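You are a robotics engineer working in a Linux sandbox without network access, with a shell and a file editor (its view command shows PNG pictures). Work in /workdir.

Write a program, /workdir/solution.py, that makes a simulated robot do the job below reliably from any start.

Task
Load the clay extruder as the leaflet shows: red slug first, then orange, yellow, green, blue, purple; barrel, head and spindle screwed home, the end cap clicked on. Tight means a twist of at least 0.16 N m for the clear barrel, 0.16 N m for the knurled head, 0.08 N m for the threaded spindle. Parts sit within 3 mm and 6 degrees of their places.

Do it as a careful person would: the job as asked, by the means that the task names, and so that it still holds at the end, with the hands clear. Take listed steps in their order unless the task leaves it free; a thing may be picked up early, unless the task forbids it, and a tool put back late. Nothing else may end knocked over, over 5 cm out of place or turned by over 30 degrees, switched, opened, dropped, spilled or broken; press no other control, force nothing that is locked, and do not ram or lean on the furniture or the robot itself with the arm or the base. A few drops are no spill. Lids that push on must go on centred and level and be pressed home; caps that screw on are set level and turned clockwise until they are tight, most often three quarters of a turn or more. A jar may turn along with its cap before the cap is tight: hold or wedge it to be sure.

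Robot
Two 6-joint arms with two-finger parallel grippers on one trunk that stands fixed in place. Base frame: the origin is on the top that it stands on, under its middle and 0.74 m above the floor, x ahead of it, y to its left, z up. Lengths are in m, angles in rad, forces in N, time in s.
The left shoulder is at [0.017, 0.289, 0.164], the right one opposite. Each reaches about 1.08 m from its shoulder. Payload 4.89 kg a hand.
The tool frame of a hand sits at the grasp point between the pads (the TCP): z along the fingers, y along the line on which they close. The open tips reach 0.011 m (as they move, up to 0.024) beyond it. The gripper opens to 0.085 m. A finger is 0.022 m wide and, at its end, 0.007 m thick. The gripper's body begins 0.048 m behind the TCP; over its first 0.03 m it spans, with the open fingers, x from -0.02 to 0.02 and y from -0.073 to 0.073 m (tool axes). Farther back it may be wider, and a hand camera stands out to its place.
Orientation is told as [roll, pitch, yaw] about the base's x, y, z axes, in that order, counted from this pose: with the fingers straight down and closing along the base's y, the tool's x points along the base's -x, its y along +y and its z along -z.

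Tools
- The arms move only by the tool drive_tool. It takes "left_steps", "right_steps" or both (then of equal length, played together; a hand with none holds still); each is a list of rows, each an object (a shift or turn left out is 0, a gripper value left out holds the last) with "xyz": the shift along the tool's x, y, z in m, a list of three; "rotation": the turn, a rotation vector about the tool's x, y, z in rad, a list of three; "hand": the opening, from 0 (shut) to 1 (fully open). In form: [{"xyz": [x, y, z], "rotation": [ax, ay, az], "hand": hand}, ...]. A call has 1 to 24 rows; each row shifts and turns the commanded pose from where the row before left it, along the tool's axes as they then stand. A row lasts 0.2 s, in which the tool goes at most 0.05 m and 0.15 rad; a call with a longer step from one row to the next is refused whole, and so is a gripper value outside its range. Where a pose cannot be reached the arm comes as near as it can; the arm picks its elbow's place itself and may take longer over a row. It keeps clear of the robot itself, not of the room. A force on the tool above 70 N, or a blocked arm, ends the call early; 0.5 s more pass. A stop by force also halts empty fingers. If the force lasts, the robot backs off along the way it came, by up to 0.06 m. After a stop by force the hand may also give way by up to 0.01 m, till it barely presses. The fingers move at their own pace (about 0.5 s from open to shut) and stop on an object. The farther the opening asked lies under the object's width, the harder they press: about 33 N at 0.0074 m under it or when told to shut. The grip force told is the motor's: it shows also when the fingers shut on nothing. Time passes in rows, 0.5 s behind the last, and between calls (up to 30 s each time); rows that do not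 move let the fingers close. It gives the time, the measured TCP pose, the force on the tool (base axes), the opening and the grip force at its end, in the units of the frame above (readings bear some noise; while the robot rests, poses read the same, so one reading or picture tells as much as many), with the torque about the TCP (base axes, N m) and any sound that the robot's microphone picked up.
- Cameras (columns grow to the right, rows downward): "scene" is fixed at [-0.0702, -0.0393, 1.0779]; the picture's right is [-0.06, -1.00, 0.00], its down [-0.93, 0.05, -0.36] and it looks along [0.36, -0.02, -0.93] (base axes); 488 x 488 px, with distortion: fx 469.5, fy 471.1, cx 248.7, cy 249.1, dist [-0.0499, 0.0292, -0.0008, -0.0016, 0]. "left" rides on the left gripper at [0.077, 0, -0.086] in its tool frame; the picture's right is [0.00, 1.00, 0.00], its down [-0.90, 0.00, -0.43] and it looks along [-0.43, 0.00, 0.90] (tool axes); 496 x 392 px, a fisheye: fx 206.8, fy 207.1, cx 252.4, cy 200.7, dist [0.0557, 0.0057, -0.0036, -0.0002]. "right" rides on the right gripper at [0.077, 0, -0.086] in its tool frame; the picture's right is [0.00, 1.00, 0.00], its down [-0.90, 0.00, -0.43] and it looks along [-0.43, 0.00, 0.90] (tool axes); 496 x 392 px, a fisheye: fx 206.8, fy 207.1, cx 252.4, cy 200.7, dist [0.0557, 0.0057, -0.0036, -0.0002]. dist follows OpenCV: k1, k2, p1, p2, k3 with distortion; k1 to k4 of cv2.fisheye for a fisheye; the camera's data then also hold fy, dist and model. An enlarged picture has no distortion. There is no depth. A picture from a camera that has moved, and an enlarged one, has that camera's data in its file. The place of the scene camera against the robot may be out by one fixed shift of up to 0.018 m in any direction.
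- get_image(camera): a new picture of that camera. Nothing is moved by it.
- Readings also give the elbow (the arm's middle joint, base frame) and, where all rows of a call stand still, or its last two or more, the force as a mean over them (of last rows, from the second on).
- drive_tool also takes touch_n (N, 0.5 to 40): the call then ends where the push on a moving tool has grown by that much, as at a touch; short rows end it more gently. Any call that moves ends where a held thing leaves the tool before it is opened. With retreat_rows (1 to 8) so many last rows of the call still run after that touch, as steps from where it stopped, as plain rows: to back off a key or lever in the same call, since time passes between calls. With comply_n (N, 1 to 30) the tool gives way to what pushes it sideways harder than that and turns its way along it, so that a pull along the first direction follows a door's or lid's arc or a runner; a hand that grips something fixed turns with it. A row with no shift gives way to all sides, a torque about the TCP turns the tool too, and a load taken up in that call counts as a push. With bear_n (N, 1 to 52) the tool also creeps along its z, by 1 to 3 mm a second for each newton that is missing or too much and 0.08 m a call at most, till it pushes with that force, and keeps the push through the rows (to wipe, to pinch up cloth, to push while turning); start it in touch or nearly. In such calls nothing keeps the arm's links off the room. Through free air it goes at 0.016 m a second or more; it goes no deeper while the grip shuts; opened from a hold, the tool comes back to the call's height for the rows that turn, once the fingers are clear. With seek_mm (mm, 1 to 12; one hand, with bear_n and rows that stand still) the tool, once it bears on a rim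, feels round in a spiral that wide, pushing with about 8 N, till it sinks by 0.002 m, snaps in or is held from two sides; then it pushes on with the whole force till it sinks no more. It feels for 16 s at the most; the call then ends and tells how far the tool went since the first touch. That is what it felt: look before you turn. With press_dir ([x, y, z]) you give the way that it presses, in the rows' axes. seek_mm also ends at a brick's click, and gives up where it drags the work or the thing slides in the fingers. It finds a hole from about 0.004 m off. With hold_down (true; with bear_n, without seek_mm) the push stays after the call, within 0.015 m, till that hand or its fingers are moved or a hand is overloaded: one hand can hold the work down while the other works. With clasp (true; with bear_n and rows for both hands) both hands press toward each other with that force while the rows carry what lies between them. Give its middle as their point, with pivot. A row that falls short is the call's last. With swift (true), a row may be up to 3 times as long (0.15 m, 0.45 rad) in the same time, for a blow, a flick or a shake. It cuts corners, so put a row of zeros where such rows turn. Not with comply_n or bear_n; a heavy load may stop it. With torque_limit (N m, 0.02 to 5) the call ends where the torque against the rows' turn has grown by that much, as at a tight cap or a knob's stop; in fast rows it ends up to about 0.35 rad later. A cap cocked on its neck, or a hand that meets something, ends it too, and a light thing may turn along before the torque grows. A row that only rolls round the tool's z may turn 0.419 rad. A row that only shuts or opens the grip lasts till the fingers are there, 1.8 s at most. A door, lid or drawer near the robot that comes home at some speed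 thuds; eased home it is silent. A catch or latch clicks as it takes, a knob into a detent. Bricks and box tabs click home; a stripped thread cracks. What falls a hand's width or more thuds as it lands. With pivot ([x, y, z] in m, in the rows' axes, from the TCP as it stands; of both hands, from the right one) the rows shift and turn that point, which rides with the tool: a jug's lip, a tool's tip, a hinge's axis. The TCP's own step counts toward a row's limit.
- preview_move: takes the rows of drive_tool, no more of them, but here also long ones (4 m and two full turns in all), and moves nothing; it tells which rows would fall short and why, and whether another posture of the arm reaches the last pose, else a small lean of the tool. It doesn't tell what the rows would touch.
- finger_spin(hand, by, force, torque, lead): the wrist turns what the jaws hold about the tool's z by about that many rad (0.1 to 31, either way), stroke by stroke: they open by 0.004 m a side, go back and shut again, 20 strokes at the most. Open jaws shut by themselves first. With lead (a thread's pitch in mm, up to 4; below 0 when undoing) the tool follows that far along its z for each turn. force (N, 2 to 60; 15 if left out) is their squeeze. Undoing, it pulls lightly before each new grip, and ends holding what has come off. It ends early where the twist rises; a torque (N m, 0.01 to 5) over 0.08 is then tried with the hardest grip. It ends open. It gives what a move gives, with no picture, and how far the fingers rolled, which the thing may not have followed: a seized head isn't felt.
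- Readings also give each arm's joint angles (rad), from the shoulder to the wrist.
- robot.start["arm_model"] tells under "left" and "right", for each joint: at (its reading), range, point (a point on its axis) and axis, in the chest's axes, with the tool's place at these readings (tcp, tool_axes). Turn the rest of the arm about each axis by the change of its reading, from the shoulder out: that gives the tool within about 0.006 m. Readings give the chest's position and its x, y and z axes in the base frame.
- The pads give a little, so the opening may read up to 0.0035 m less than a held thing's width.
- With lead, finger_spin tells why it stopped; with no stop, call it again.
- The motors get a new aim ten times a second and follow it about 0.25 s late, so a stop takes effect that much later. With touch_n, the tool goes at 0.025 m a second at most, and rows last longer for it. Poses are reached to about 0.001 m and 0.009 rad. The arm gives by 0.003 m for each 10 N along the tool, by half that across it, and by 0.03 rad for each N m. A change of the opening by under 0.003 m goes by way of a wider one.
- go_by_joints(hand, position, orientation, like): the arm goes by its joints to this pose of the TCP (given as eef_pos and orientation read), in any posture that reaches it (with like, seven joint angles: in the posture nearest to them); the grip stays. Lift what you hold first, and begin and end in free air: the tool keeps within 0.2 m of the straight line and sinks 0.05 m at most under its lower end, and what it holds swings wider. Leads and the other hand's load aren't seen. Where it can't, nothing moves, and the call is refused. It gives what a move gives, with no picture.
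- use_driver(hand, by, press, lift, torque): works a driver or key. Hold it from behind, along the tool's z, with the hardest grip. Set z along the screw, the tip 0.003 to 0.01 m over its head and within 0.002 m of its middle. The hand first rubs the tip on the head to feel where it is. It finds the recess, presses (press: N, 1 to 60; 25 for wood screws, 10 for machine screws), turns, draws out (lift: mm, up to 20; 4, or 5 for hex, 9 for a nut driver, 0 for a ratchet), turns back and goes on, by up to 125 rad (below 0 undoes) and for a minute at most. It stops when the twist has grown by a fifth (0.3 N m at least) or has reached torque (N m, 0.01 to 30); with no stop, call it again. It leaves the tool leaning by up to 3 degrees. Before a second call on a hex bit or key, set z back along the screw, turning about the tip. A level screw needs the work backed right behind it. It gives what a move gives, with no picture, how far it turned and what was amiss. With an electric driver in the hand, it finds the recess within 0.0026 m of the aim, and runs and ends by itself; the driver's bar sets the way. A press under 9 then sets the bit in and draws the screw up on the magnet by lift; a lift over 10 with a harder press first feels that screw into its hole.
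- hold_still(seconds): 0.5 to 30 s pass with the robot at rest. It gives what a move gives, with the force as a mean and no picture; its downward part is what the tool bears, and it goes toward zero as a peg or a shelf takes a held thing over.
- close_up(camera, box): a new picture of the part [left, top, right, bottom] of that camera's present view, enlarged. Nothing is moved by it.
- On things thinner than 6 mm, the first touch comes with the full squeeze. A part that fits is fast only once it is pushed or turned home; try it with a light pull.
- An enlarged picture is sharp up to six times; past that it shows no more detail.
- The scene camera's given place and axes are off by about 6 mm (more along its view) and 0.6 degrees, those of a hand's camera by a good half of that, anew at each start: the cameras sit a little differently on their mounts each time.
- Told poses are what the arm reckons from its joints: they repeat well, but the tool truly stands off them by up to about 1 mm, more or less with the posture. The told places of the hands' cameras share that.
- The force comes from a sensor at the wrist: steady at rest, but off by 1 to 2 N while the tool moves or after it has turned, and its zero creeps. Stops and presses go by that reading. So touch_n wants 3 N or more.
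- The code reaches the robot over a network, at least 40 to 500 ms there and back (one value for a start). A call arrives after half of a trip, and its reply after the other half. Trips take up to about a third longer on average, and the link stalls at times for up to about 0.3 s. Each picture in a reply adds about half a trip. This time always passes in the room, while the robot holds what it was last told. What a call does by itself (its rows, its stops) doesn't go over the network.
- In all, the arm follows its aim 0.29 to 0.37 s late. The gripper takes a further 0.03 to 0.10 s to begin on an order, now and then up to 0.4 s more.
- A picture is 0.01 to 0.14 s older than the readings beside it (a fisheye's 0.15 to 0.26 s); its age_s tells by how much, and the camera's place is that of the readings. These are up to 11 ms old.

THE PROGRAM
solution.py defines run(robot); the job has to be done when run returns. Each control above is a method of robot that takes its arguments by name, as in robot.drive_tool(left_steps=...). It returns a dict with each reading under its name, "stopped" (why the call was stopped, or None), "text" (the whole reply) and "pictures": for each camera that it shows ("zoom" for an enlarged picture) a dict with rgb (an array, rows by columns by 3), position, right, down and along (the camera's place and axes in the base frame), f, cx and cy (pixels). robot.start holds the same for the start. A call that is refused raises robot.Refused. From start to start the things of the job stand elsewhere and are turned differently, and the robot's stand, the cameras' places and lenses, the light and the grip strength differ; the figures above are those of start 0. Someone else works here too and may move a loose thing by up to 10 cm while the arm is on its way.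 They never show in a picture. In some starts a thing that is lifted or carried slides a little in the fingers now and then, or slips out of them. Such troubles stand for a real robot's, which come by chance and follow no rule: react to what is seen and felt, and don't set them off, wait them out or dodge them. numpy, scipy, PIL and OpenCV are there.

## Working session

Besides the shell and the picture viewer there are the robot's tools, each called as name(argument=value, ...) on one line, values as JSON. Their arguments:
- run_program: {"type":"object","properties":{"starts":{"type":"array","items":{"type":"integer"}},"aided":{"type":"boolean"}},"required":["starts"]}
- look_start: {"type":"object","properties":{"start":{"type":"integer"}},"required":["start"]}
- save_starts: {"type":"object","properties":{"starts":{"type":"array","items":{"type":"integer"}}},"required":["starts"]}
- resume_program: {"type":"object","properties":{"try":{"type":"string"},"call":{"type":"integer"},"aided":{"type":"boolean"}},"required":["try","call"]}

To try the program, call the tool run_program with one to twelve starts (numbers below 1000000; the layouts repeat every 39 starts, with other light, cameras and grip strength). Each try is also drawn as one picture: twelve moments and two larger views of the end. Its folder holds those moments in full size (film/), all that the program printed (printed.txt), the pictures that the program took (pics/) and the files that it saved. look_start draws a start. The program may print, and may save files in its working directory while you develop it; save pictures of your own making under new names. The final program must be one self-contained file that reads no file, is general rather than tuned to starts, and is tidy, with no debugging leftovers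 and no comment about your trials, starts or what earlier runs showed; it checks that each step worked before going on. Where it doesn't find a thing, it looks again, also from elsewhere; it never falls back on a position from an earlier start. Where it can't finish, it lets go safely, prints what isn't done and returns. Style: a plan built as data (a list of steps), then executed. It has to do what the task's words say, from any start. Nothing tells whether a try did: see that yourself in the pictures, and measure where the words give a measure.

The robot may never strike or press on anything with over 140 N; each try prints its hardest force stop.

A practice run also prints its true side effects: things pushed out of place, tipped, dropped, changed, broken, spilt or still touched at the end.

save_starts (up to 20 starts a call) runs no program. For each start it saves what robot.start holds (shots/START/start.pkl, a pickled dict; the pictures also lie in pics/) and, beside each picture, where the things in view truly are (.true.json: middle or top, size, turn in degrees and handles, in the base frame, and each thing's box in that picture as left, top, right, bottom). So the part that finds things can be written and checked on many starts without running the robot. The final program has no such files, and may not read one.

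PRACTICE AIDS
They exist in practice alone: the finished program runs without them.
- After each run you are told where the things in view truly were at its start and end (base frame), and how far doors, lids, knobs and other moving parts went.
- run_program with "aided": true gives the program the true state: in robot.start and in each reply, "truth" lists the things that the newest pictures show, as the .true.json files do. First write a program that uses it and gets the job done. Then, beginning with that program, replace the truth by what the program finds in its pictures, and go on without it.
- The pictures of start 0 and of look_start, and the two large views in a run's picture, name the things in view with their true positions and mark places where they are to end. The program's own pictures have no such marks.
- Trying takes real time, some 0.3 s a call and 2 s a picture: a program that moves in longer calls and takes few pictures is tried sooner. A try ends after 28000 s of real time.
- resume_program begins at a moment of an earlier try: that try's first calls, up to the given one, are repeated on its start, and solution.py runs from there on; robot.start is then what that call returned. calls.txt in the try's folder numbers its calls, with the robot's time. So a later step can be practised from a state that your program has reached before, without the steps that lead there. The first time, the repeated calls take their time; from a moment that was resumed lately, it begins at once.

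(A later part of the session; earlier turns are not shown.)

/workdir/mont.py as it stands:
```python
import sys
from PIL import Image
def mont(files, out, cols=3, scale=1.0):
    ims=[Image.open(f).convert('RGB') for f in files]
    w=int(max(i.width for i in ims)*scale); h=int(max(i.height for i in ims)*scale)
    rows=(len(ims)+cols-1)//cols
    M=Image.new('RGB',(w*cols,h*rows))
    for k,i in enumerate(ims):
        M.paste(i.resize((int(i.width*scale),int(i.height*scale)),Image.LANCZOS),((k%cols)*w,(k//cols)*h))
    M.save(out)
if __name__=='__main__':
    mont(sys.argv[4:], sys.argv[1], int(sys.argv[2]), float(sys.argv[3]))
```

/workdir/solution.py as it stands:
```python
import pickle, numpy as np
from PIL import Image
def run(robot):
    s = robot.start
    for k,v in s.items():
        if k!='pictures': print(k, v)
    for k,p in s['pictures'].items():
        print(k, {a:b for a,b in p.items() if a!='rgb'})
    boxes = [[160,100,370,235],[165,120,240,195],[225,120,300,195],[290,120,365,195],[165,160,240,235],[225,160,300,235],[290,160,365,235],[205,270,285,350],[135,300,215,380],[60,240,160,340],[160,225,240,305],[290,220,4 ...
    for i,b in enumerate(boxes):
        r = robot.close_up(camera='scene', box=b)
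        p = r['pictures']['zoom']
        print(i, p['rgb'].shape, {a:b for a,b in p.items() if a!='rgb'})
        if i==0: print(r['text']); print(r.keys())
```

View /workdir/runs/001_start0/film.png

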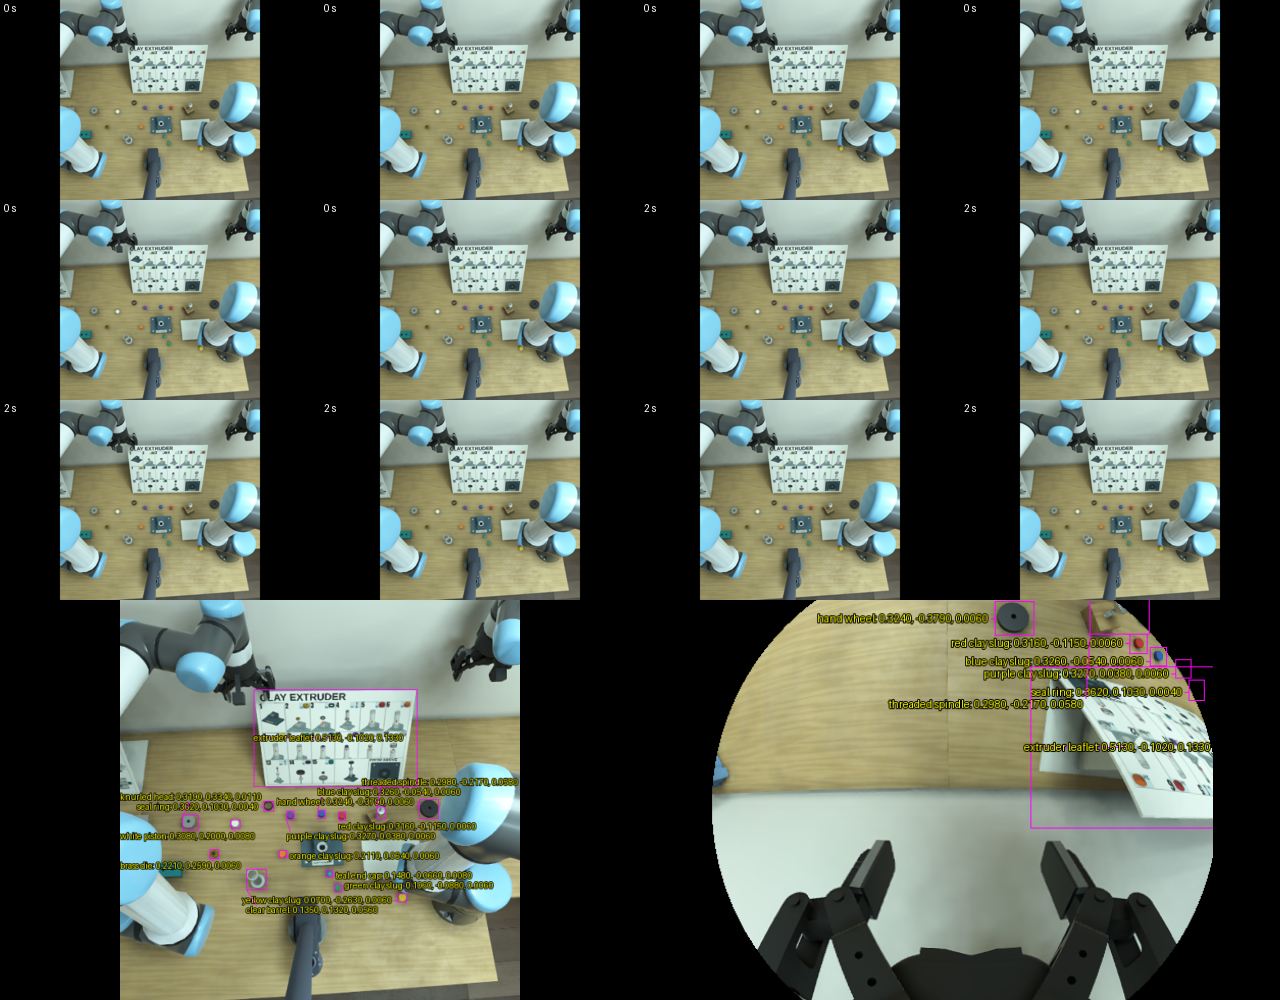

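```bash
cd /workdir; python3 mont.py tmp/a.png 3 1.2 shots/{0,1,2,3,4,5}/pics/000_scene.png; python3 mont.py tmp/b.png 3 1.2 shots/{6,7,8,9,10,11}/pics/000_scene.png; python3 - <<'EOF'
import json,pickle
for s in range(12):
    d=json.load(open(f'shots/{s}/pics/000_scene.true.json'))
    st=pickle.load(open(f'shots/{s}/start.pkl','rb'))
    if s==0: print(d if not isinstance(d,list) else d[0])
    L=d if isinstance(d,list) else d['things']
    print(s, st['left_eef_pos'], st['right_eef_pos'], st['chest position'], st['pictures']['scene']['position'])
    print('   ', '; '.join(f"{t['name'].replace(' clay slug','')} {t['centre'][0]:.2f},{t['centre'][1]:.2f},{t['centre'][2]:.3f}" for t in L))
EOF
```

```text
{'time_s': 0.0, 'things': [{'name': 'brass die', 'centre': [0.221, 0.259, 0.006], 'size': [0.022, 0.022, 0.011], 'yaw': 63.0, 'tilt': 0, 'foot_top_z': [0.0, 0.011], 'box': [109, 304, 120, 315]}, {'name': 'seal ring', 'centre': [0.362, 0.103, 0.004], 'size': [0.029, 0.028, 0.008], 'yaw': -172.0, 'tilt': 0, 'foot_top_z': [0.0, 0.008], 'box': [175, 245, 187, 257]}, {'name': 'red clay slug', 'centre': [0.316, -0.115, 0.006], 'size': [0.021, 0.021, 0.012], 'yaw': -15.0, 'tilt': 0, 'foot_top_z': [0.0, 0.012], 'box': [266, 258, 275, 268]}, {'name': 'orange clay slug', 'centre': [0.211, 0.064, 0.006], 'size': [0.021, 0.021, 0.012], 'yaw': -71.0, 'tilt': 0, 'foot_top_z': [0.0, 0.012], 'box': [194, 305, 203, 314]}, {'name': 'yellow clay slug', 'centre': [0.07, -0.263, 0.006], 'size': [0.021, 0.021, 0.012], 'yaw': 34.0, 'tilt': 0, 'foot_top_z': [0.0, 0.012], 'box': [338, 358, 349, 368]}, {'name': 'green clay slug', 'centre': [0.106, -0.088, 0.006], 'size': [0.021, 0.021, 0.012], 'yaw': 66.0, 'tilt': 0, 'foot_top_z': [0.0, 0.012], 'box': [261, 346, 270, 356]}, {'name': 'blue clay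 slug', 'centre': [0.326, -0.054, 0.006], 'size': [0.021, 0.021, 0.012], 'yaw': -92.0, 'tilt': 0, 'foot_top_z': [0.0, 0.012], 'box': [241, 256, 250, 266]}, {'name': 'purple clay slug', 'centre': [0.327, 0.038, 0.006], 'size': [0.021, 0.021, 0.012], 'yaw': -13.0, 'tilt': 0, 'foot_top_z': [0.0, 0.012], 'box': [203, 257, 212, 268]}, {'name': 'white piston', 'centre': [0.308, 0.2, 0.008], 'size': [0.022, 0.022, 0.016], 'yaw': 56.0, 'tilt': 0, 'foot_top_z': [0.0, 0.016], 'box': [135, 268, 146, 278]}, {'name': 'hand wheel', 'centre': [0.324, -0.379, 0.006], 'size': [0.054, 0.051, 0.012], 'yaw': 117.0, 'tilt': 0, 'foot_top_z': [0.0, 0.012], 'box': [365, 243, 388, 266]}, {'name': 'clear barrel', 'centre': [0.135, 0.132, 0.056], 'size': [0.039, 0.037, 0.111], 'yaw': 0.0, 'tilt': 0, 'foot_top_z': [0.0, 0.111], 'box': [154, 328, 178, 353]}, {'name': 'knurled head', 'centre': [0.319, 0.334, 0.011], 'size': [0.039, 0.037, 0.022], 'yaw': 106.0, 'tilt': 0, 'foot_top_z': [0.0, 0.022], 'box': [76, 262, 95, 280]}, {'name': 'threaded spindle', 'centre': [0.298, -0.217, 0.058], 'size': [0.022, 0.022, 0.103], 'yaw': -65.0, 'tilt': 0, 'foot_top_z': [0.006, 0.109], 'box': [313, 252, 323, 266]}, {'name': 'teal end cap', 'centre': [0.148, -0.066, 0.008], 'size': [0.018, 0.018, 0.015], 'yaw': -61.0, 'tilt': 0, 'foot_top_z': [0.0, 0.015], 'box': [251, 329, 259, 338]}, {'name': 'extruder leaflet', 'centre': [0.513, -0.102, 0.133], 'size': [0.42, 0.193, 0.265], 'yaw': -92.0, 'tilt': 0, 'foot_top_z': [0.0, 0.265], 'box': [163, 109, 362, 227]}]}
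0 [0.5479, 0.1196, 0.2826] [0.5672, -0.4564, 0.3057] [-0.0001, -0.0, 0.164] [-0.0702 -0.0393  1.0779]
    brass die 0.22,0.26,0.006; seal ring 0.36,0.10,0.004; red 0.32,-0.12,0.006; orange 0.21,0.06,0.006; yellow 0.07,-0.26,0.006; green 0.11,-0.09,0.006; blue 0.33,-0.05,0.006; purple 0.33,0.04,0.006; white piston 0.31,0.20,0.008; hand wheel 0.32,-0.38,0.006; clear barrel 0.14,0.13,0.056; knurled head 0.32,0.33,0.011; threaded spindle 0.30,-0.22,0.058; teal end cap 0.15,-0.07,0.008; extruder leaflet 0.51,-0.10,0.133
1 [0.4711, -0.0609, 0.268] [0.4016, -0.491, 0.3506] [0.0001, -0.0001, 0.1641] [-0.1258  0.0081  1.3534]
    brass die 0.36,0.11,0.006; seal ring 0.38,-0.01,0.004; red 0.15,-0.30,0.009; orange 0.25,-0.44,0.006; yellow 0.12,-0.15,0.006; green 0.52,-0.29,0.006; blue 0.14,-0.09,0.006; purple 0.40,-0.08,0.006; white piston 0.38,0.23,0.008; hand wheel 0.42,-0.17,0.006; clear barrel 0.03,-0.13,0.056; knurled head 0.20,0.08,0.011; threaded spindle 0.33,-0.24,0.058; teal end cap 0.08,0.10,0.008; extruder leaflet 0.57,-0.04,0.133; drilled pine block 0.33,-0.24,0.018
2 [0.5589, 0.0504, 0.3491] [0.4533, -0.5159, 0.3381] [-0.0001, -0.0001, 0.1642] [-0.0611 -0.0995  1.4011]
    brass die 0.42,-0.15,0.006; seal ring 0.12,-0.04,0.004; red 0.47,-0.07,0.006; orange 0.13,0.06,0.006; yellow 0.41,0.00,0.006; green 0.38,-0.34,0.006; blue 0.33,0.01,0.006; purple 0.32,-0.26,0.012; white piston 0.34,0.22,0.008; hand wheel 0.47,-0.38,0.006; clear barrel 0.25,0.05,0.056; knurled head 0.41,0.07,0.011; threaded spindle 0.42,-0.24,0.058; teal end cap 0.15,0.12,0.008; extruder leaflet 0.61,-0.11,0.133; drilled pine block 0.42,-0.24,0.018
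3 [0.5557, 0.08, 0.3353] [0.4582, -0.4731, 0.2897] [0.0001, 0.0001, 0.164] [ 0.0675 -0.1757  1.0201]
    brass die 0.15,0.11,0.006; seal ring 0.30,0.17,0.004; red 0.44,-0.10,0.006; orange 0.22,-0.12,0.006; yellow 0.33,-0.14,0.014; green 0.15,-0.27,0.006; blue 0.23,-0.01,0.006; purple 0.42,-0.36,0.006; white piston 0.32,0.09,0.008; hand wheel 0.51,-0.26,0.006; clear barrel 0.30,0.01,0.056; knurled head 0.18,0.03,0.011; threaded spindle 0.40,-0.21,0.058; teal end cap 0.36,-0.00,0.008; extruder leaflet 0.59,0.02,0.133; white glazed tile 0.28,-0.30,0.003
4 [0.3859, -0.0461, 0.3702] [0.4259, -0.6412, 0.3229] [-0.0002, 0.0001, 0.1641] [-0.0337 -0.0559  1.134 ]
    brass die 0.02,-0.16,0.006; seal ring 0.30,0.20,0.004; red 0.14,-0.21,0.012; orange 0.16,-0.04,0.006; yellow 0.39,-0.06,0.006; green 0.31,-0.42,0.006; blue 0.22,-0.39,0.006; purple 0.30,-0.14,0.006; white piston 0.23,0.11,0.008; hand wheel 0.41,-0.33,0.006; clear barrel 0.23,0.18,0.056; knurled head 0.38,0.01,0.011; threaded spindle 0.38,-0.21,0.058; teal end cap 0.26,0.05,0.008; extruder leaflet 0.57,-0.02,0.133; drilled pine block 0.38,-0.21,0.018
5 [0.4672, -0.0829, 0.3489] [0.5231, -0.606, 0.3008] [-0.0001, -0.0002, 0.1642] [-0.0363 -0.2328  1.1423]
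    brass die 0.08,-0.14,0.006; seal ring 0.09,-0.07,0.004; red 0.18,-0.08,0.006; orange 0.08,-0.27,0.006; yellow 0.30,-0.39,0.006; green 0.15,-0.02,0.006; blue 0.10,-0.20,0.006; purple 0.10,0.02,0.006; white piston 0.26,0.12,0.008; hand wheel 0.38,-0.34,0.006; clear barrel 0.16,0.14,0.056; knurled head 0.36,0.03,0.011; threaded spindle 0.37,-0.15,0.058; teal end cap 0.23,0.20,0.008; extruder leaflet 0.53,-0.09,0.133; drilled pine block 0.37,-0.15,0.018
6 [0.4652, 0.0951, 0.3622] [0.6305, -0.5059, 0.338] [-0.0001, -0.0001, 0.1641] [-0.0196  0.0706  1.1487]
    brass die 0.14,0.23,0.006; seal ring 0.43,0.33,0.004; red 0.41,-0.04,0.006; orange 0.21,-0.10,0.006; yellow 0.52,-0.34,0.006; green 0.33,-0.01,0.014; blue 0.25,0.05,0.006; purple 0.43,-0.33,0.006; white piston 0.14,-0.08,0.008; hand wheel 0.31,-0.45,0.006; clear barrel 0.44,-0.11,0.056; knurled head 0.33,0.12,0.011; threaded spindle 0.45,-0.19,0.058; teal end cap 0.20,0.11,0.008; extruder leaflet 0.61,-0.05,0.133; drilled pine block 0.45,-0.19,0.018
7 [0.5755, 0.1635, 0.3101] [0.4895, -0.2754, 0.2904] [-0.0001, 0.0001, 0.1641] [-0.0186 -0.1182  0.9807]
    brass die 0.27,0.27,0.006; seal ring 0.41,-0.06,0.004; red 0.35,-0.12,0.006; orange 0.21,-0.05,0.010; yellow 0.22,-0.41,0.006; green 0.13,-0.23,0.006; blue 0.35,0.04,0.006; purple 0.28,-0.10,0.014; white piston 0.29,0.04,0.008; hand wheel 0.36,-0.28,0.006; clear barrel 0.06,0.19,0.056; knurled head 0.41,0.22,0.011; threaded spindle 0.35,-0.18,0.058; teal end cap 0.34,0.15,0.008; extruder leaflet 0.55,-0.03,0.133; drilled pine block 0.35,-0.18,0.018
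8 [0.3854, -0.045, 0.333] [0.3554, -0.5089, 0.3487] [-0.0001, 0.0002, 0.164] [-0.0045  0.6142  0.6243]
    brass die 0.17,-0.04,0.006; seal ring 0.35,-0.11,0.004; red 0.41,-0.23,0.006; orange 0.40,-0.31,0.006; yellow 0.23,-0.16,0.012; green 0.08,-0.10,0.006; blue 0.13,-0.25,0.012; purple 0.43,-0.08,0.006; white piston 0.36,0.05,0.008; hand wheel 0.31,-0.31,0.006; clear barrel 0.20,0.21,0.017; knurled head 0.34,0.22,0.011; threaded spindle 0.31,-0.19,0.058; teal end cap 0.28,0.10,0.008; extruder leaflet 0.56,-0.04,0.133; drilled pine block 0.31,-0.19,0.018
9 [0.384, -0.0598, 0.3607] [0.5273, -0.5675, 0.3555] [0.0, 0.0001, 0.1639] [-0.0914 -0.0096  1.1047]
    brass die 0.49,-0.21,0.006; seal ring 0.27,0.12,0.004; red 0.44,-0.11,0.006; orange 0.26,-0.06,0.011; yellow 0.44,-0.40,0.006; green 0.34,-0.37,0.010; blue 0.10,-0.23,0.006; purple 0.26,-0.14,0.006; white piston 0.47,-0.04,0.008; hand wheel 0.41,-0.32,0.006; clear barrel 0.19,-0.02,0.056; knurled head 0.34,-0.01,0.011; threaded spindle 0.39,-0.21,0.058; teal end cap 0.13,0.21,0.008; extruder leaflet 0.62,-0.13,0.133; drilled pine block 0.39,-0.21,0.018
10 [0.386, -0.0437, 0.3472] [0.3885, -0.5205, 0.3101] [-0.0, 0.0001, 0.164] [-0.3309  0.3703  0.6042]
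    brass die 0.20,-0.20,0.006; seal ring 0.34,0.21,0.004; red 0.26,-0.03,0.006; orange 0.44,-0.34,0.006; yellow 0.22,-0.51,0.006; green 0.07,-0.21,0.006; blue 0.18,-0.37,0.006; purple 0.37,-0.03,0.006; white piston 0.41,-0.08,0.008; hand wheel 0.38,-0.41,0.006; clear barrel 0.13,-0.08,0.056; knurled head 0.31,0.01,0.011; threaded spindle 0.44,-0.23,0.058; teal end cap 0.36,0.06,0.008; white glazed tile 0.28,-0.35,0.003; extruder leaflet 0.60,-0.22,0.133
11 [0.5589, -0.043, 0.3298] [0.3984, -0.4427, 0.2954] [0.0001, -0.0, 0.1639] [-0.018   0.0184  1.0084]
    brass die 0.29,0.19,0.006; seal ring 0.21,-0.11,0.004; red 0.26,-0.13,0.011; orange 0.43,-0.34,0.006; yellow 0.38,0.03,0.006; green 0.13,-0.17,0.006; blue 0.43,-0.12,0.006; purple 0.39,-0.17,0.006; white piston 0.12,-0.08,0.008; hand wheel 0.45,-0.45,0.006; clear barrel 0.41,0.17,0.056; knurled head 0.06,0.09,0.011; threaded spindle 0.41,-0.24,0.058; teal end cap 0.30,0.25,0.008; extruder leaflet 0.59,-0.08,0.133; drilled pine block 0.41,-0.24,0.018
```

View /workdir/tmp/a.png

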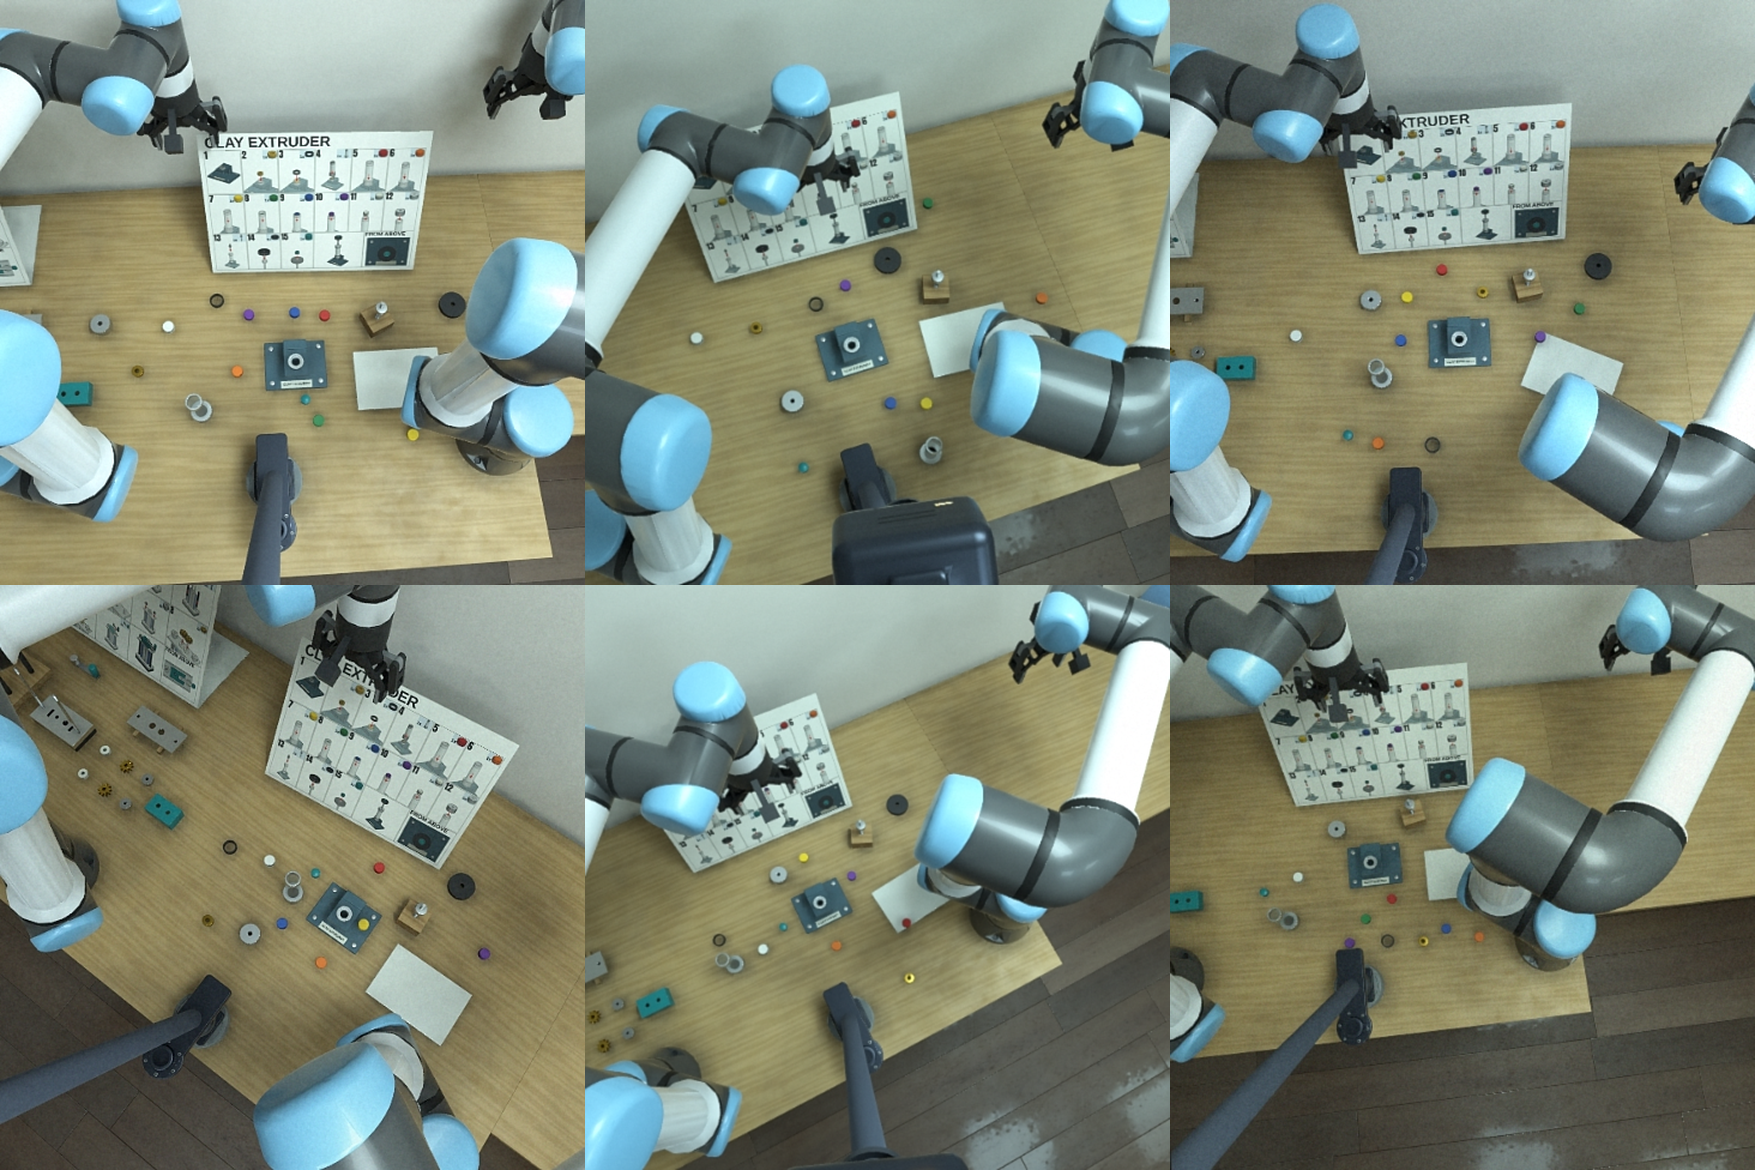

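View /workdir/tmp/b.png

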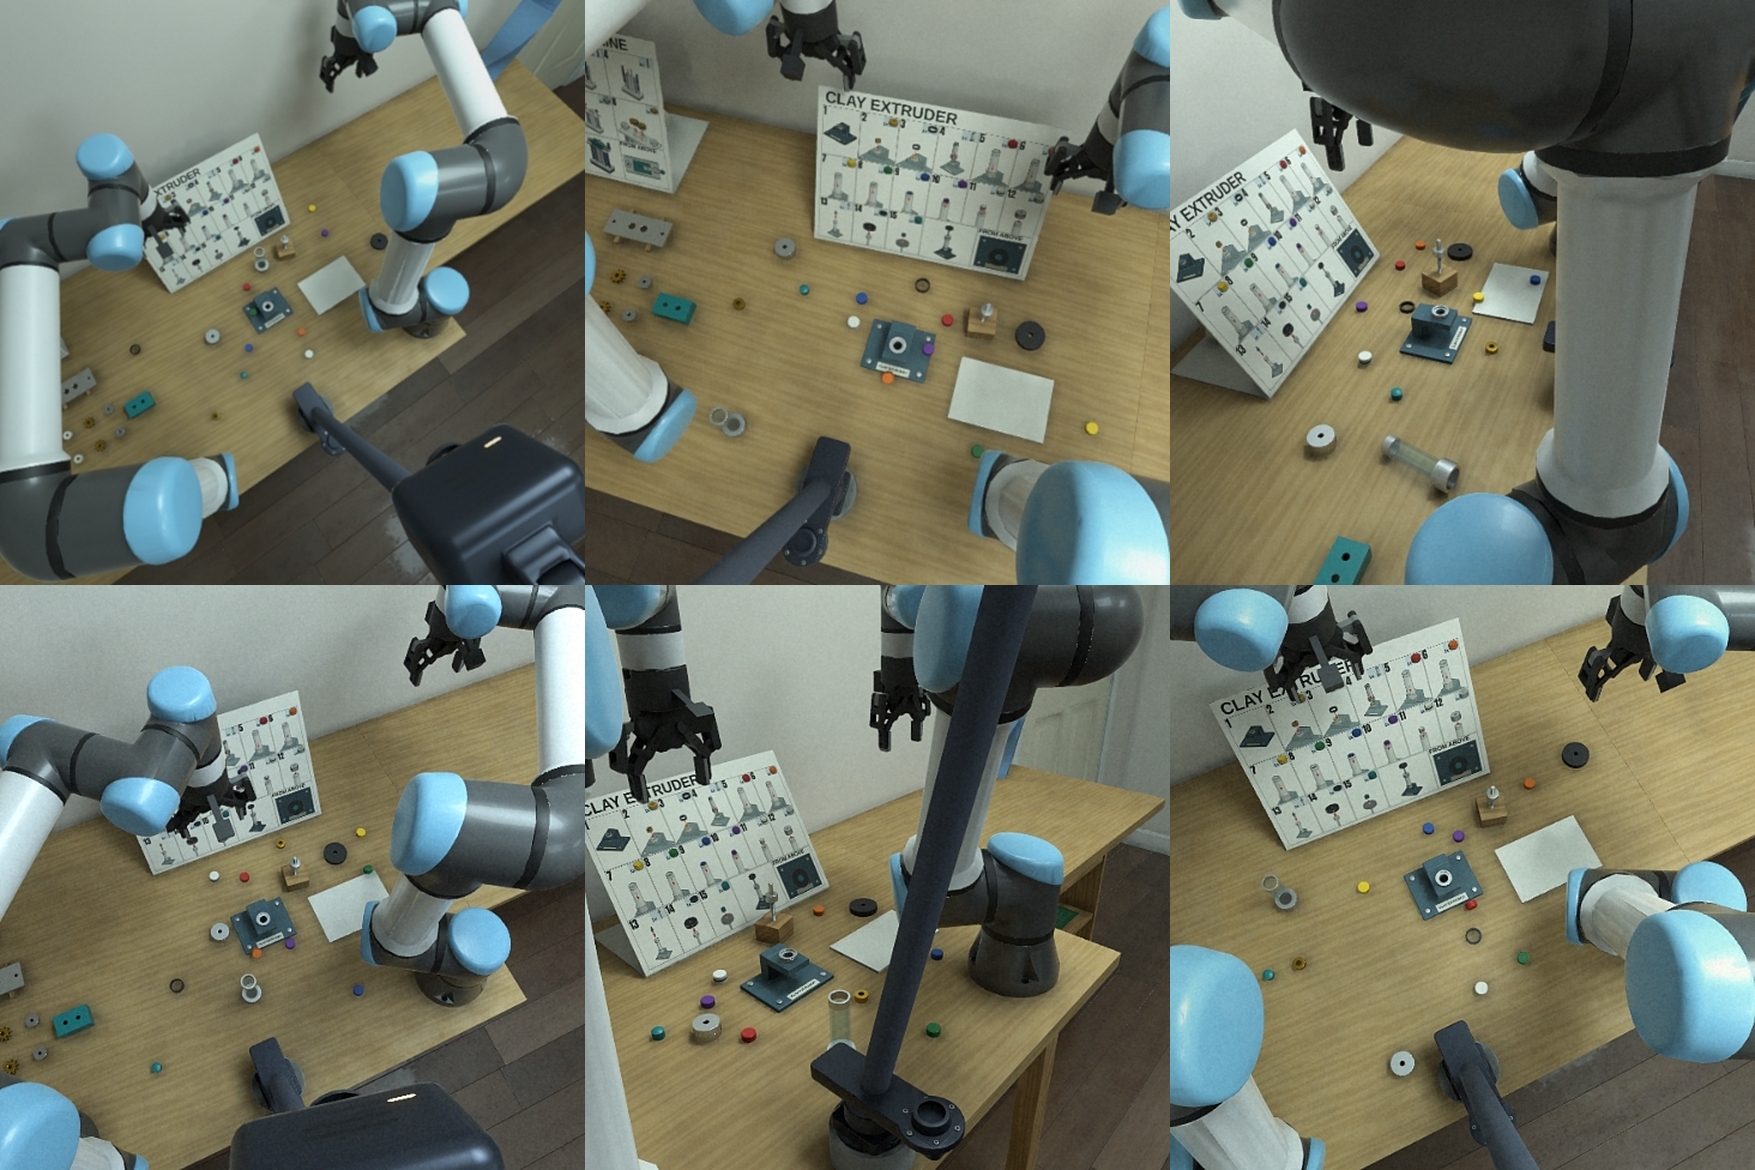

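```bash
cd /workdir; python3 - <<'EOF'
import json,pickle
for s in range(12):
    seen={}
    for c in ('scene','left','right'):
        for t in json.load(open(f'shots/{s}/pics/000_{c}.true.json'))['things']: seen[t['name']]=t
    st=pickle.load(open(f'shots/{s}/start.pkl','rb'))
    print(s, st['left_orientation'], st['right_orientation'], st['arm_model']['left']['point'][0], st['arm_model']['right']['point'][0], st['pictures']['left']['f'], st['pictures']['left']['dist'],st['pictures']['left']['rgb'].shape)
    for n,t in seen.items():
        if t['tilt']!=0 or n in('extruder leaflet',) or (s in (0,3) and n in ('drilled pine block','white glazed tile')) or not any(w in n for w in ('slug','die','seal','piston','wheel','barrel','knurled','spindle','end cap','pine','tile')): print('   ',{k:v for k,v in t.items() if k!='box'})
EOF
python3 mont.py tmp/a.png 4 0.9 shots/{1,3,4,8,10,11}/pics/000_{left,right}.png
```

```text
0 [0.0, 0.002, 0.002] [0.0, 0.0, 0.0] [0.06, 0.42, 0.0] [0.06, -0.42, 0.0] 206.8 [ 0.0557  0.0057 -0.0036 -0.0002] (392, 496, 3)
    {'name': 'extruder leaflet', 'centre': [0.513, -0.102, 0.133], 'size': [0.42, 0.193, 0.265], 'yaw': -92.0, 'tilt': 0, 'foot_top_z': [0.0, 0.265]}
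1 [0.0, 0.0, 0.0] [-0.002, 0.0, 0.0] [0.06, 0.42, 0.0] [0.06, -0.42, 0.0] 206.8 [ 0.0557  0.0057 -0.0036 -0.0002] (392, 496, 3)
    {'name': 'red clay slug', 'centre': [0.152, -0.298, 0.009], 'size': [0.021, 0.021, 0.012], 'yaw': 87.0, 'tilt': 23, 'foot_top_z': [-0.001, 0.019]}
    {'name': 'extruder leaflet', 'centre': [0.572, -0.043, 0.133], 'size': [0.42, 0.193, 0.265], 'yaw': -91.0, 'tilt': 0, 'foot_top_z': [0.0, 0.265]}
2 [0.0, 0.0, 0.001] [-0.002, 0.0, 0.001] [0.06, 0.42, 0.0] [0.06, -0.42, 0.0] 206.8 [ 0.0557  0.0057 -0.0036 -0.0002] (392, 496, 3)
    {'name': 'extruder leaflet', 'centre': [0.615, -0.108, 0.133], 'size': [0.42, 0.193, 0.265], 'yaw': -88.0, 'tilt': 0, 'foot_top_z': [0.0, 0.265]}
3 [0.0, 0.0, 0.002] [0.0, 0.0, 0.0] [0.06, 0.42, 0.0] [0.06, -0.42, 0.0] 206.8 [ 0.0557  0.0057 -0.0036 -0.0002] (392, 496, 3)
    {'name': 'extruder leaflet', 'centre': [0.592, 0.017, 0.133], 'size': [0.42, 0.193, 0.265], 'yaw': -85.0, 'tilt': 0, 'foot_top_z': [0.0, 0.265]}
    {'name': 'white glazed tile', 'centre': [0.28, -0.3, 0.003], 'size': [0.17, 0.115, 0.006], 'yaw': -90.0, 'tilt': 0, 'foot_top_z': [0.0, 0.006]}
4 [0.0, 0.0, 0.0] [-0.002, -0.002, -0.002] [0.06, 0.42, 0.0] [0.06, -0.42, 0.0] 206.8 [ 0.0557  0.0057 -0.0036 -0.0002] (392, 496, 3)
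    {'name': 'extruder leaflet', 'centre': [0.568, -0.02, 0.133], 'size': [0.42, 0.193, 0.265], 'yaw': -92.0, 'tilt': 0, 'foot_top_z': [0.0, 0.265]}
5 [0.0, 0.0, 0.0] [0.0, -0.002, 0.0] [0.06, 0.42, 0.0] [0.06, -0.42, 0.0] 206.8 [ 0.0557  0.0057 -0.0036 -0.0002] (392, 496, 3)
    {'name': 'extruder leaflet', 'centre': [0.526, -0.088, 0.133], 'size': [0.42, 0.193, 0.265], 'yaw': -90.0, 'tilt': 0, 'foot_top_z': [0.0, 0.265]}
6 [0.0, 0.0, 0.0] [0.0, 0.0, 0.0] [0.06, 0.42, 0.0] [0.06, -0.42, 0.0] 206.8 [ 0.0557  0.0057 -0.0036 -0.0002] (392, 496, 3)
    {'name': 'extruder leaflet', 'centre': [0.614, -0.05, 0.133], 'size': [0.42, 0.193, 0.265], 'yaw': -90.0, 'tilt': 0, 'foot_top_z': [0.0, 0.265]}
7 [0.0, 0.0, 0.0] [0.0, 0.0, 0.0] [0.06, 0.42, 0.0] [0.06, -0.42, 0.0] 206.8 [ 0.0557  0.0057 -0.0036 -0.0002] (392, 496, 3)
    {'name': 'orange clay slug', 'centre': [0.213, -0.046, 0.01], 'size': [0.021, 0.021, 0.012], 'yaw': -82.0, 'tilt': 34, 'foot_top_z': [-0.002, 0.022]}
    {'name': 'extruder leaflet', 'centre': [0.553, -0.033, 0.133], 'size': [0.42, 0.193, 0.265], 'yaw': -87.0, 'tilt': 0, 'foot_top_z': [0.0, 0.265]}
8 [-0.002, 0.0, 0.002] [-0.002, 0.0, 0.002] [0.06, 0.42, 0.0] [0.06, -0.42, 0.0] 206.8 [ 0.0557  0.0057 -0.0036 -0.0002] (392, 496, 3)
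    {'name': 'clear barrel', 'centre': [0.199, 0.213, 0.017], 'size': [0.039, 0.037, 0.111], 'yaw': -108.0, 'tilt': 93, 'foot_top_z': [-0.013, 0.046]}
    {'name': 'extruder leaflet', 'centre': [0.563, -0.042, 0.133], 'size': [0.42, 0.193, 0.265], 'yaw': -89.0, 'tilt': 0, 'foot_top_z': [0.0, 0.265]}
9 [0.001, 0.0, 0.001] [0.0, 0.0, 0.0] [0.06, 0.42, 0.0] [0.06, -0.42, 0.0] 206.8 [ 0.0557  0.0057 -0.0036 -0.0002] (392, 496, 3)
    {'name': 'orange clay slug', 'centre': [0.264, -0.062, 0.011], 'size': [0.021, 0.021, 0.012], 'yaw': 99.0, 'tilt': 40, 'foot_top_z': [-0.002, 0.023]}
    {'name': 'green clay slug', 'centre': [0.343, -0.37, 0.01], 'size': [0.021, 0.021, 0.012], 'yaw': 131.0, 'tilt': 30, 'foot_top_z': [-0.003, 0.023]}
    {'name': 'extruder leaflet', 'centre': [0.624, -0.13, 0.133], 'size': [0.42, 0.193, 0.265], 'yaw': -91.0, 'tilt': 0, 'foot_top_z': [0.0, 0.265]}
10 [0.0, 0.0, 0.002] [0.0, 0.0, 0.005] [0.06, 0.42, 0.0] [0.06, -0.42, 0.0] 206.8 [ 0.0557  0.0057 -0.0036 -0.0002] (392, 496, 3)
    {'name': 'extruder leaflet', 'centre': [0.596, -0.217, 0.133], 'size': [0.42, 0.193, 0.265], 'yaw': -90.0, 'tilt': 0, 'foot_top_z': [0.0, 0.265]}
11 [0.0, 0.002, 0.0] [0.0, 0.002, 0.0] [0.06, 0.42, 0.0] [0.06, -0.42, 0.0] 206.8 [ 0.0557  0.0057 -0.0036 -0.0002] (392, 496, 3)
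    {'name': 'red clay slug', 'centre': [0.258, -0.129, 0.011], 'size': [0.021, 0.021, 0.012], 'yaw': 89.0, 'tilt': 90, 'foot_top_z': [-0.004, 0.026]}
    {'name': 'extruder leaflet', 'centre': [0.594, -0.076, 0.133], 'size': [0.42, 0.193, 0.265], 'yaw': -92.0, 'tilt': 0, 'foot_top_z': [0.0, 0.265]}
```

View /workdir/tmp/a.png

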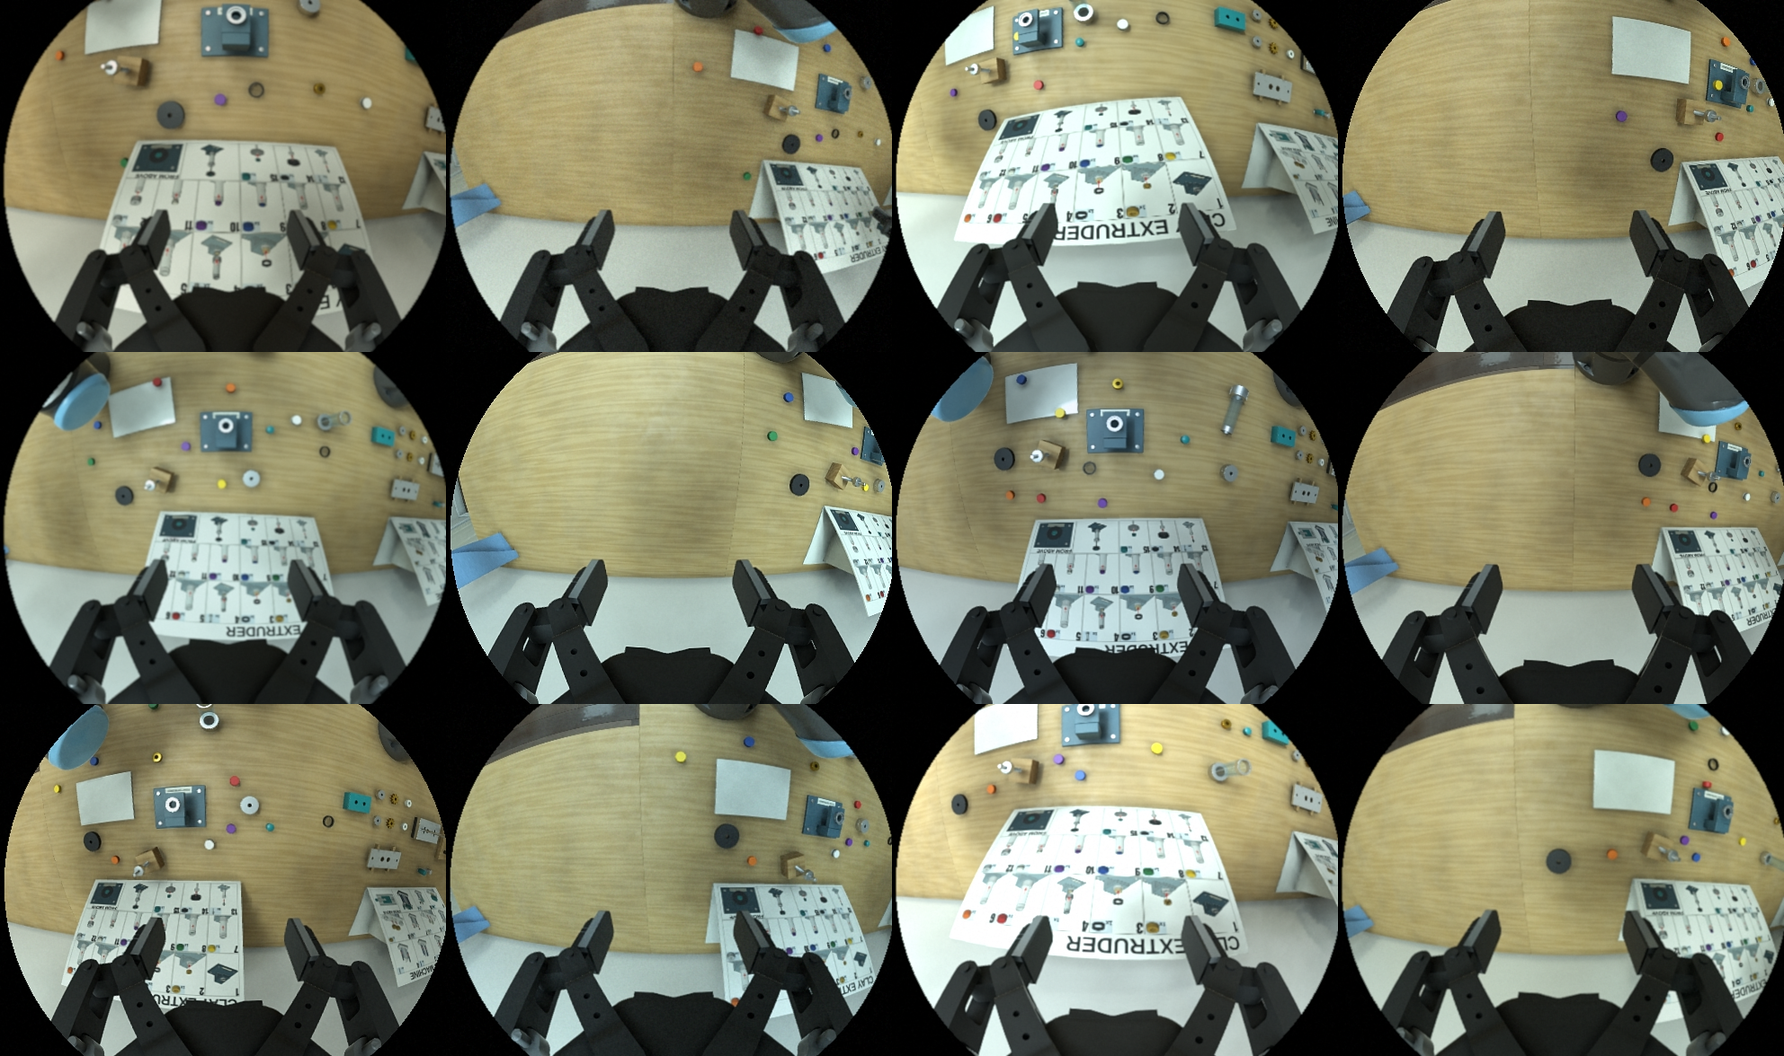

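```bash
cd /workdir; mkdir -p dev; cat > dev/base0.py <<'EOF'
import time, pickle, numpy as np, cv2
from scipy.spatial.transform import Rotation as Rot
np.set_printoptions(precision=4, suppress=True, linewidth=200)
DOWN = np.diag([-1.0, 1.0, -1.0])
def rz(a): return Rot.from_rotvec([0,0,a]).as_matrix()
def down(yaw): return rz(yaw) @ DOWN
class Bot:
    def __init__(s, robot):
        s.r = robot; s.last = robot.start
    def note(s, rep, show=False):
        if 'left_eef_pos' in rep: s.last = rep
        if show: print('   |', rep['text'].replace('\n',' | '))
        return rep
    def pose(s, h):
        return np.array(s.last[h+'_eef_pos']), Rot.from_euler('xyz', s.last[h+'_orientation']).as_matrix() @ DOWN
    def rows(s, h, p, R=None, step=0.04, turn=0.14, hand=None, start=None):
        p0, R0 = start or s.pose(h)
        if R is None: R = R0
        p = np.array(p, float)
        rv = Rot.from_matrix(R0.T @ R).as_rotvec()
        n = int(max(1, np.ceil(np.linalg.norm(p-p0)/step), np.ceil(np.linalg.norm(rv)/turn)))
        out = []; Rc = R0
        for i in range(n):
            row = {'xyz': (Rc.T @ (p-p0)/n).tolist(), 'rotation': (rv/n).tolist()}
            if hand is not None: row['hand'] = hand
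            out.append(row); Rc = Rc @ Rot.from_rotvec(rv/n).as_matrix()
        return out
    def go(s, h, p, R=None, step=0.04, hand=None, show=False, **kw):
        rows = s.rows(h, p, R, step, hand=hand)
        while rows:
            t0=time.time()
            rep = s.note(s.r.drive_tool(**{h+'_steps': rows[:24]}, **kw), show); rows = rows[24:]
            if rep['stopped']: print('stopped', rep['stopped']); break
        print('go', h, np.array(p), '->', s.pose(h)[0], s.last[h+'_orientation'], 't', s.last['t'], 'F', s.last[h+'_wrist_force'], 'op', s.last[h+'_opening'])
        return rep
    def grip(s, h, w, show=False):
        rep = s.note(s.r.drive_tool(**{h+'_steps': [{'hand': min(1,max(0,w/0.085))}]}), show)
        print('grip', w, '->', s.last[h+'_opening'], s.last[h+'_grip_force'])
        return rep
    def cam(s, h):
        p, R = s.pose(h)
        C = p + R @ np.array([0.077,0,-0.086])
        a = 0.4443
        A = np.array([[0,1,0],[-np.cos(a),0,-np.sin(a)],[-np.sin(a),0,np.cos(a)]]) @ R.T
        return C, A
    def pix(s, h, X):
        C, A = s.cam(h); v = A @ (np.array(X)-C)
        r = np.hypot(v[0], v[1]); th = np.arctan2(r, v[2]); k=s.r.start['pictures'][h]['dist'] if 'pictures' in s.r.start and h in s.r.start['pictures'] else [0.0557,0.0057,-0.0036,-0.0002]
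        td = th*(1+k[0]*th**2+k[1]*th**4+k[2]*th**6+k[3]*th**8)
        return np.array([252.4+206.8*td*v[0]/max(r,1e-9), 200.7+207.1*td*v[1]/max(r,1e-9)]), np.linalg.norm(v)
    def zoom(s, h, X, rad):
        uv, d = s.pix(h, X); w = 207*rad/d
        box = [int(uv[0]-w), int(uv[1]-w), int(uv[0]+w), int(uv[1]+w)]
        rep = s.r.close_up(camera=h, box=box); z = rep['pictures']['zoom']
        print('zoom', h, box, z['rgb'].shape, z['f'], z['cx'], z['cy'], z['along'])
        return rep
def truth(rep, name):
    for t in rep.get('truth', []):
        if t['name']==name: return t
EOF
cat > dev/e1.py <<'EOF'
def run(robot):
    import os
    print(os.getcwd(), os.listdir('.'), os.cpu_count())
    b = Bot(robot)
    T = {t['name']: np.array(t['centre']) for t in robot.start['truth']}
    w=time.time()
    b.go('right', [0.35,-0.35,0.30], show=True); print('wall', time.time()-w); w=time.time()
    rep = robot.preview_move(right_steps=b.rows('right',[0.07,-0.26,0.03], step=0.1)); print(rep)
    print('wall', time.time()-w); w=time.time()
    b.go('right', [0.26,-0.05,0.25])
    print('wall', time.time()-w); w=time.time()
    rep = robot.get_image(camera='right'); print(rep['text'], rep.keys())
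    print('wall', time.time()-w); w=time.time()
    S=[0.23,-0.05,0.05]
    b.zoom('right', S, 0.09)
    print('wall', time.time()-w); w=time.time()
    b.go('right', [0.25,-0.05,0.13]); b.zoom('right', S, 0.035)
    b.go('right', [0.25,-0.05,0.13], down(np.pi/2)); b.zoom('right', S, 0.035)
    b.go('right', [0.25,-0.15,0.13], down(np.pi/2)); b.zoom('right', S, 0.08)
    b.go('right', [0.30,-0.25,0.16], down(np.pi/2)); b.zoom('right', T['threaded spindle'], 0.07)
    b.go('right', T['threaded spindle']+[0,0,0.09], down(np.pi/2)); b.zoom('right', T['threaded spindle']+[0,0,0.035], 0.025)
    b.go('right', [0.30,-0.25,0.18], down(0))
    b.go('right', T['hand wheel']+[0,0,0.17], down(0))
    b.go('right', T['hand wheel']+[0.02,0,0.05], down(0)); b.zoom('right', T['hand wheel'], 0.035)
    b.go('right', T['hand wheel']+[0,0,0.25], down(0))
    b.go('left', [0.35,0.3,0.32])
    for n,r,z in (('knurled head',0.03,0.06),('white piston',0.02,0.05),('brass die',0.02,0.05),('seal ring',0.02,0.05)):
        b.go('left', T[n]+[0,0,0.16], down(0)); b.go('left', T[n]+[0.0,0,z], down(0)); b.zoom('left', T[n], r); b.go('left', T[n]+[0,0,0.18], down(0))
    b.go('left', T['clear barrel']+[0.02,0,0.12], down(0)); b.zoom('left', T['clear barrel'], 0.05); b.zoom('left', T['clear barrel']+[0,0,0.055], 0.025)
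    b.go('left', [0.25,0.15,0.3], down(-np.pi*0.75)); robot.get_image(camera='left')
    b.go('left', [0.25,0.1,0.3], down(-np.pi*0.9)); robot.get_image(camera='left')
    print('wall', time.time()-w); w=time.time()
EOF
cat dev/base0.py dev/e1.py > solution.py
```

```text
(no output)
```

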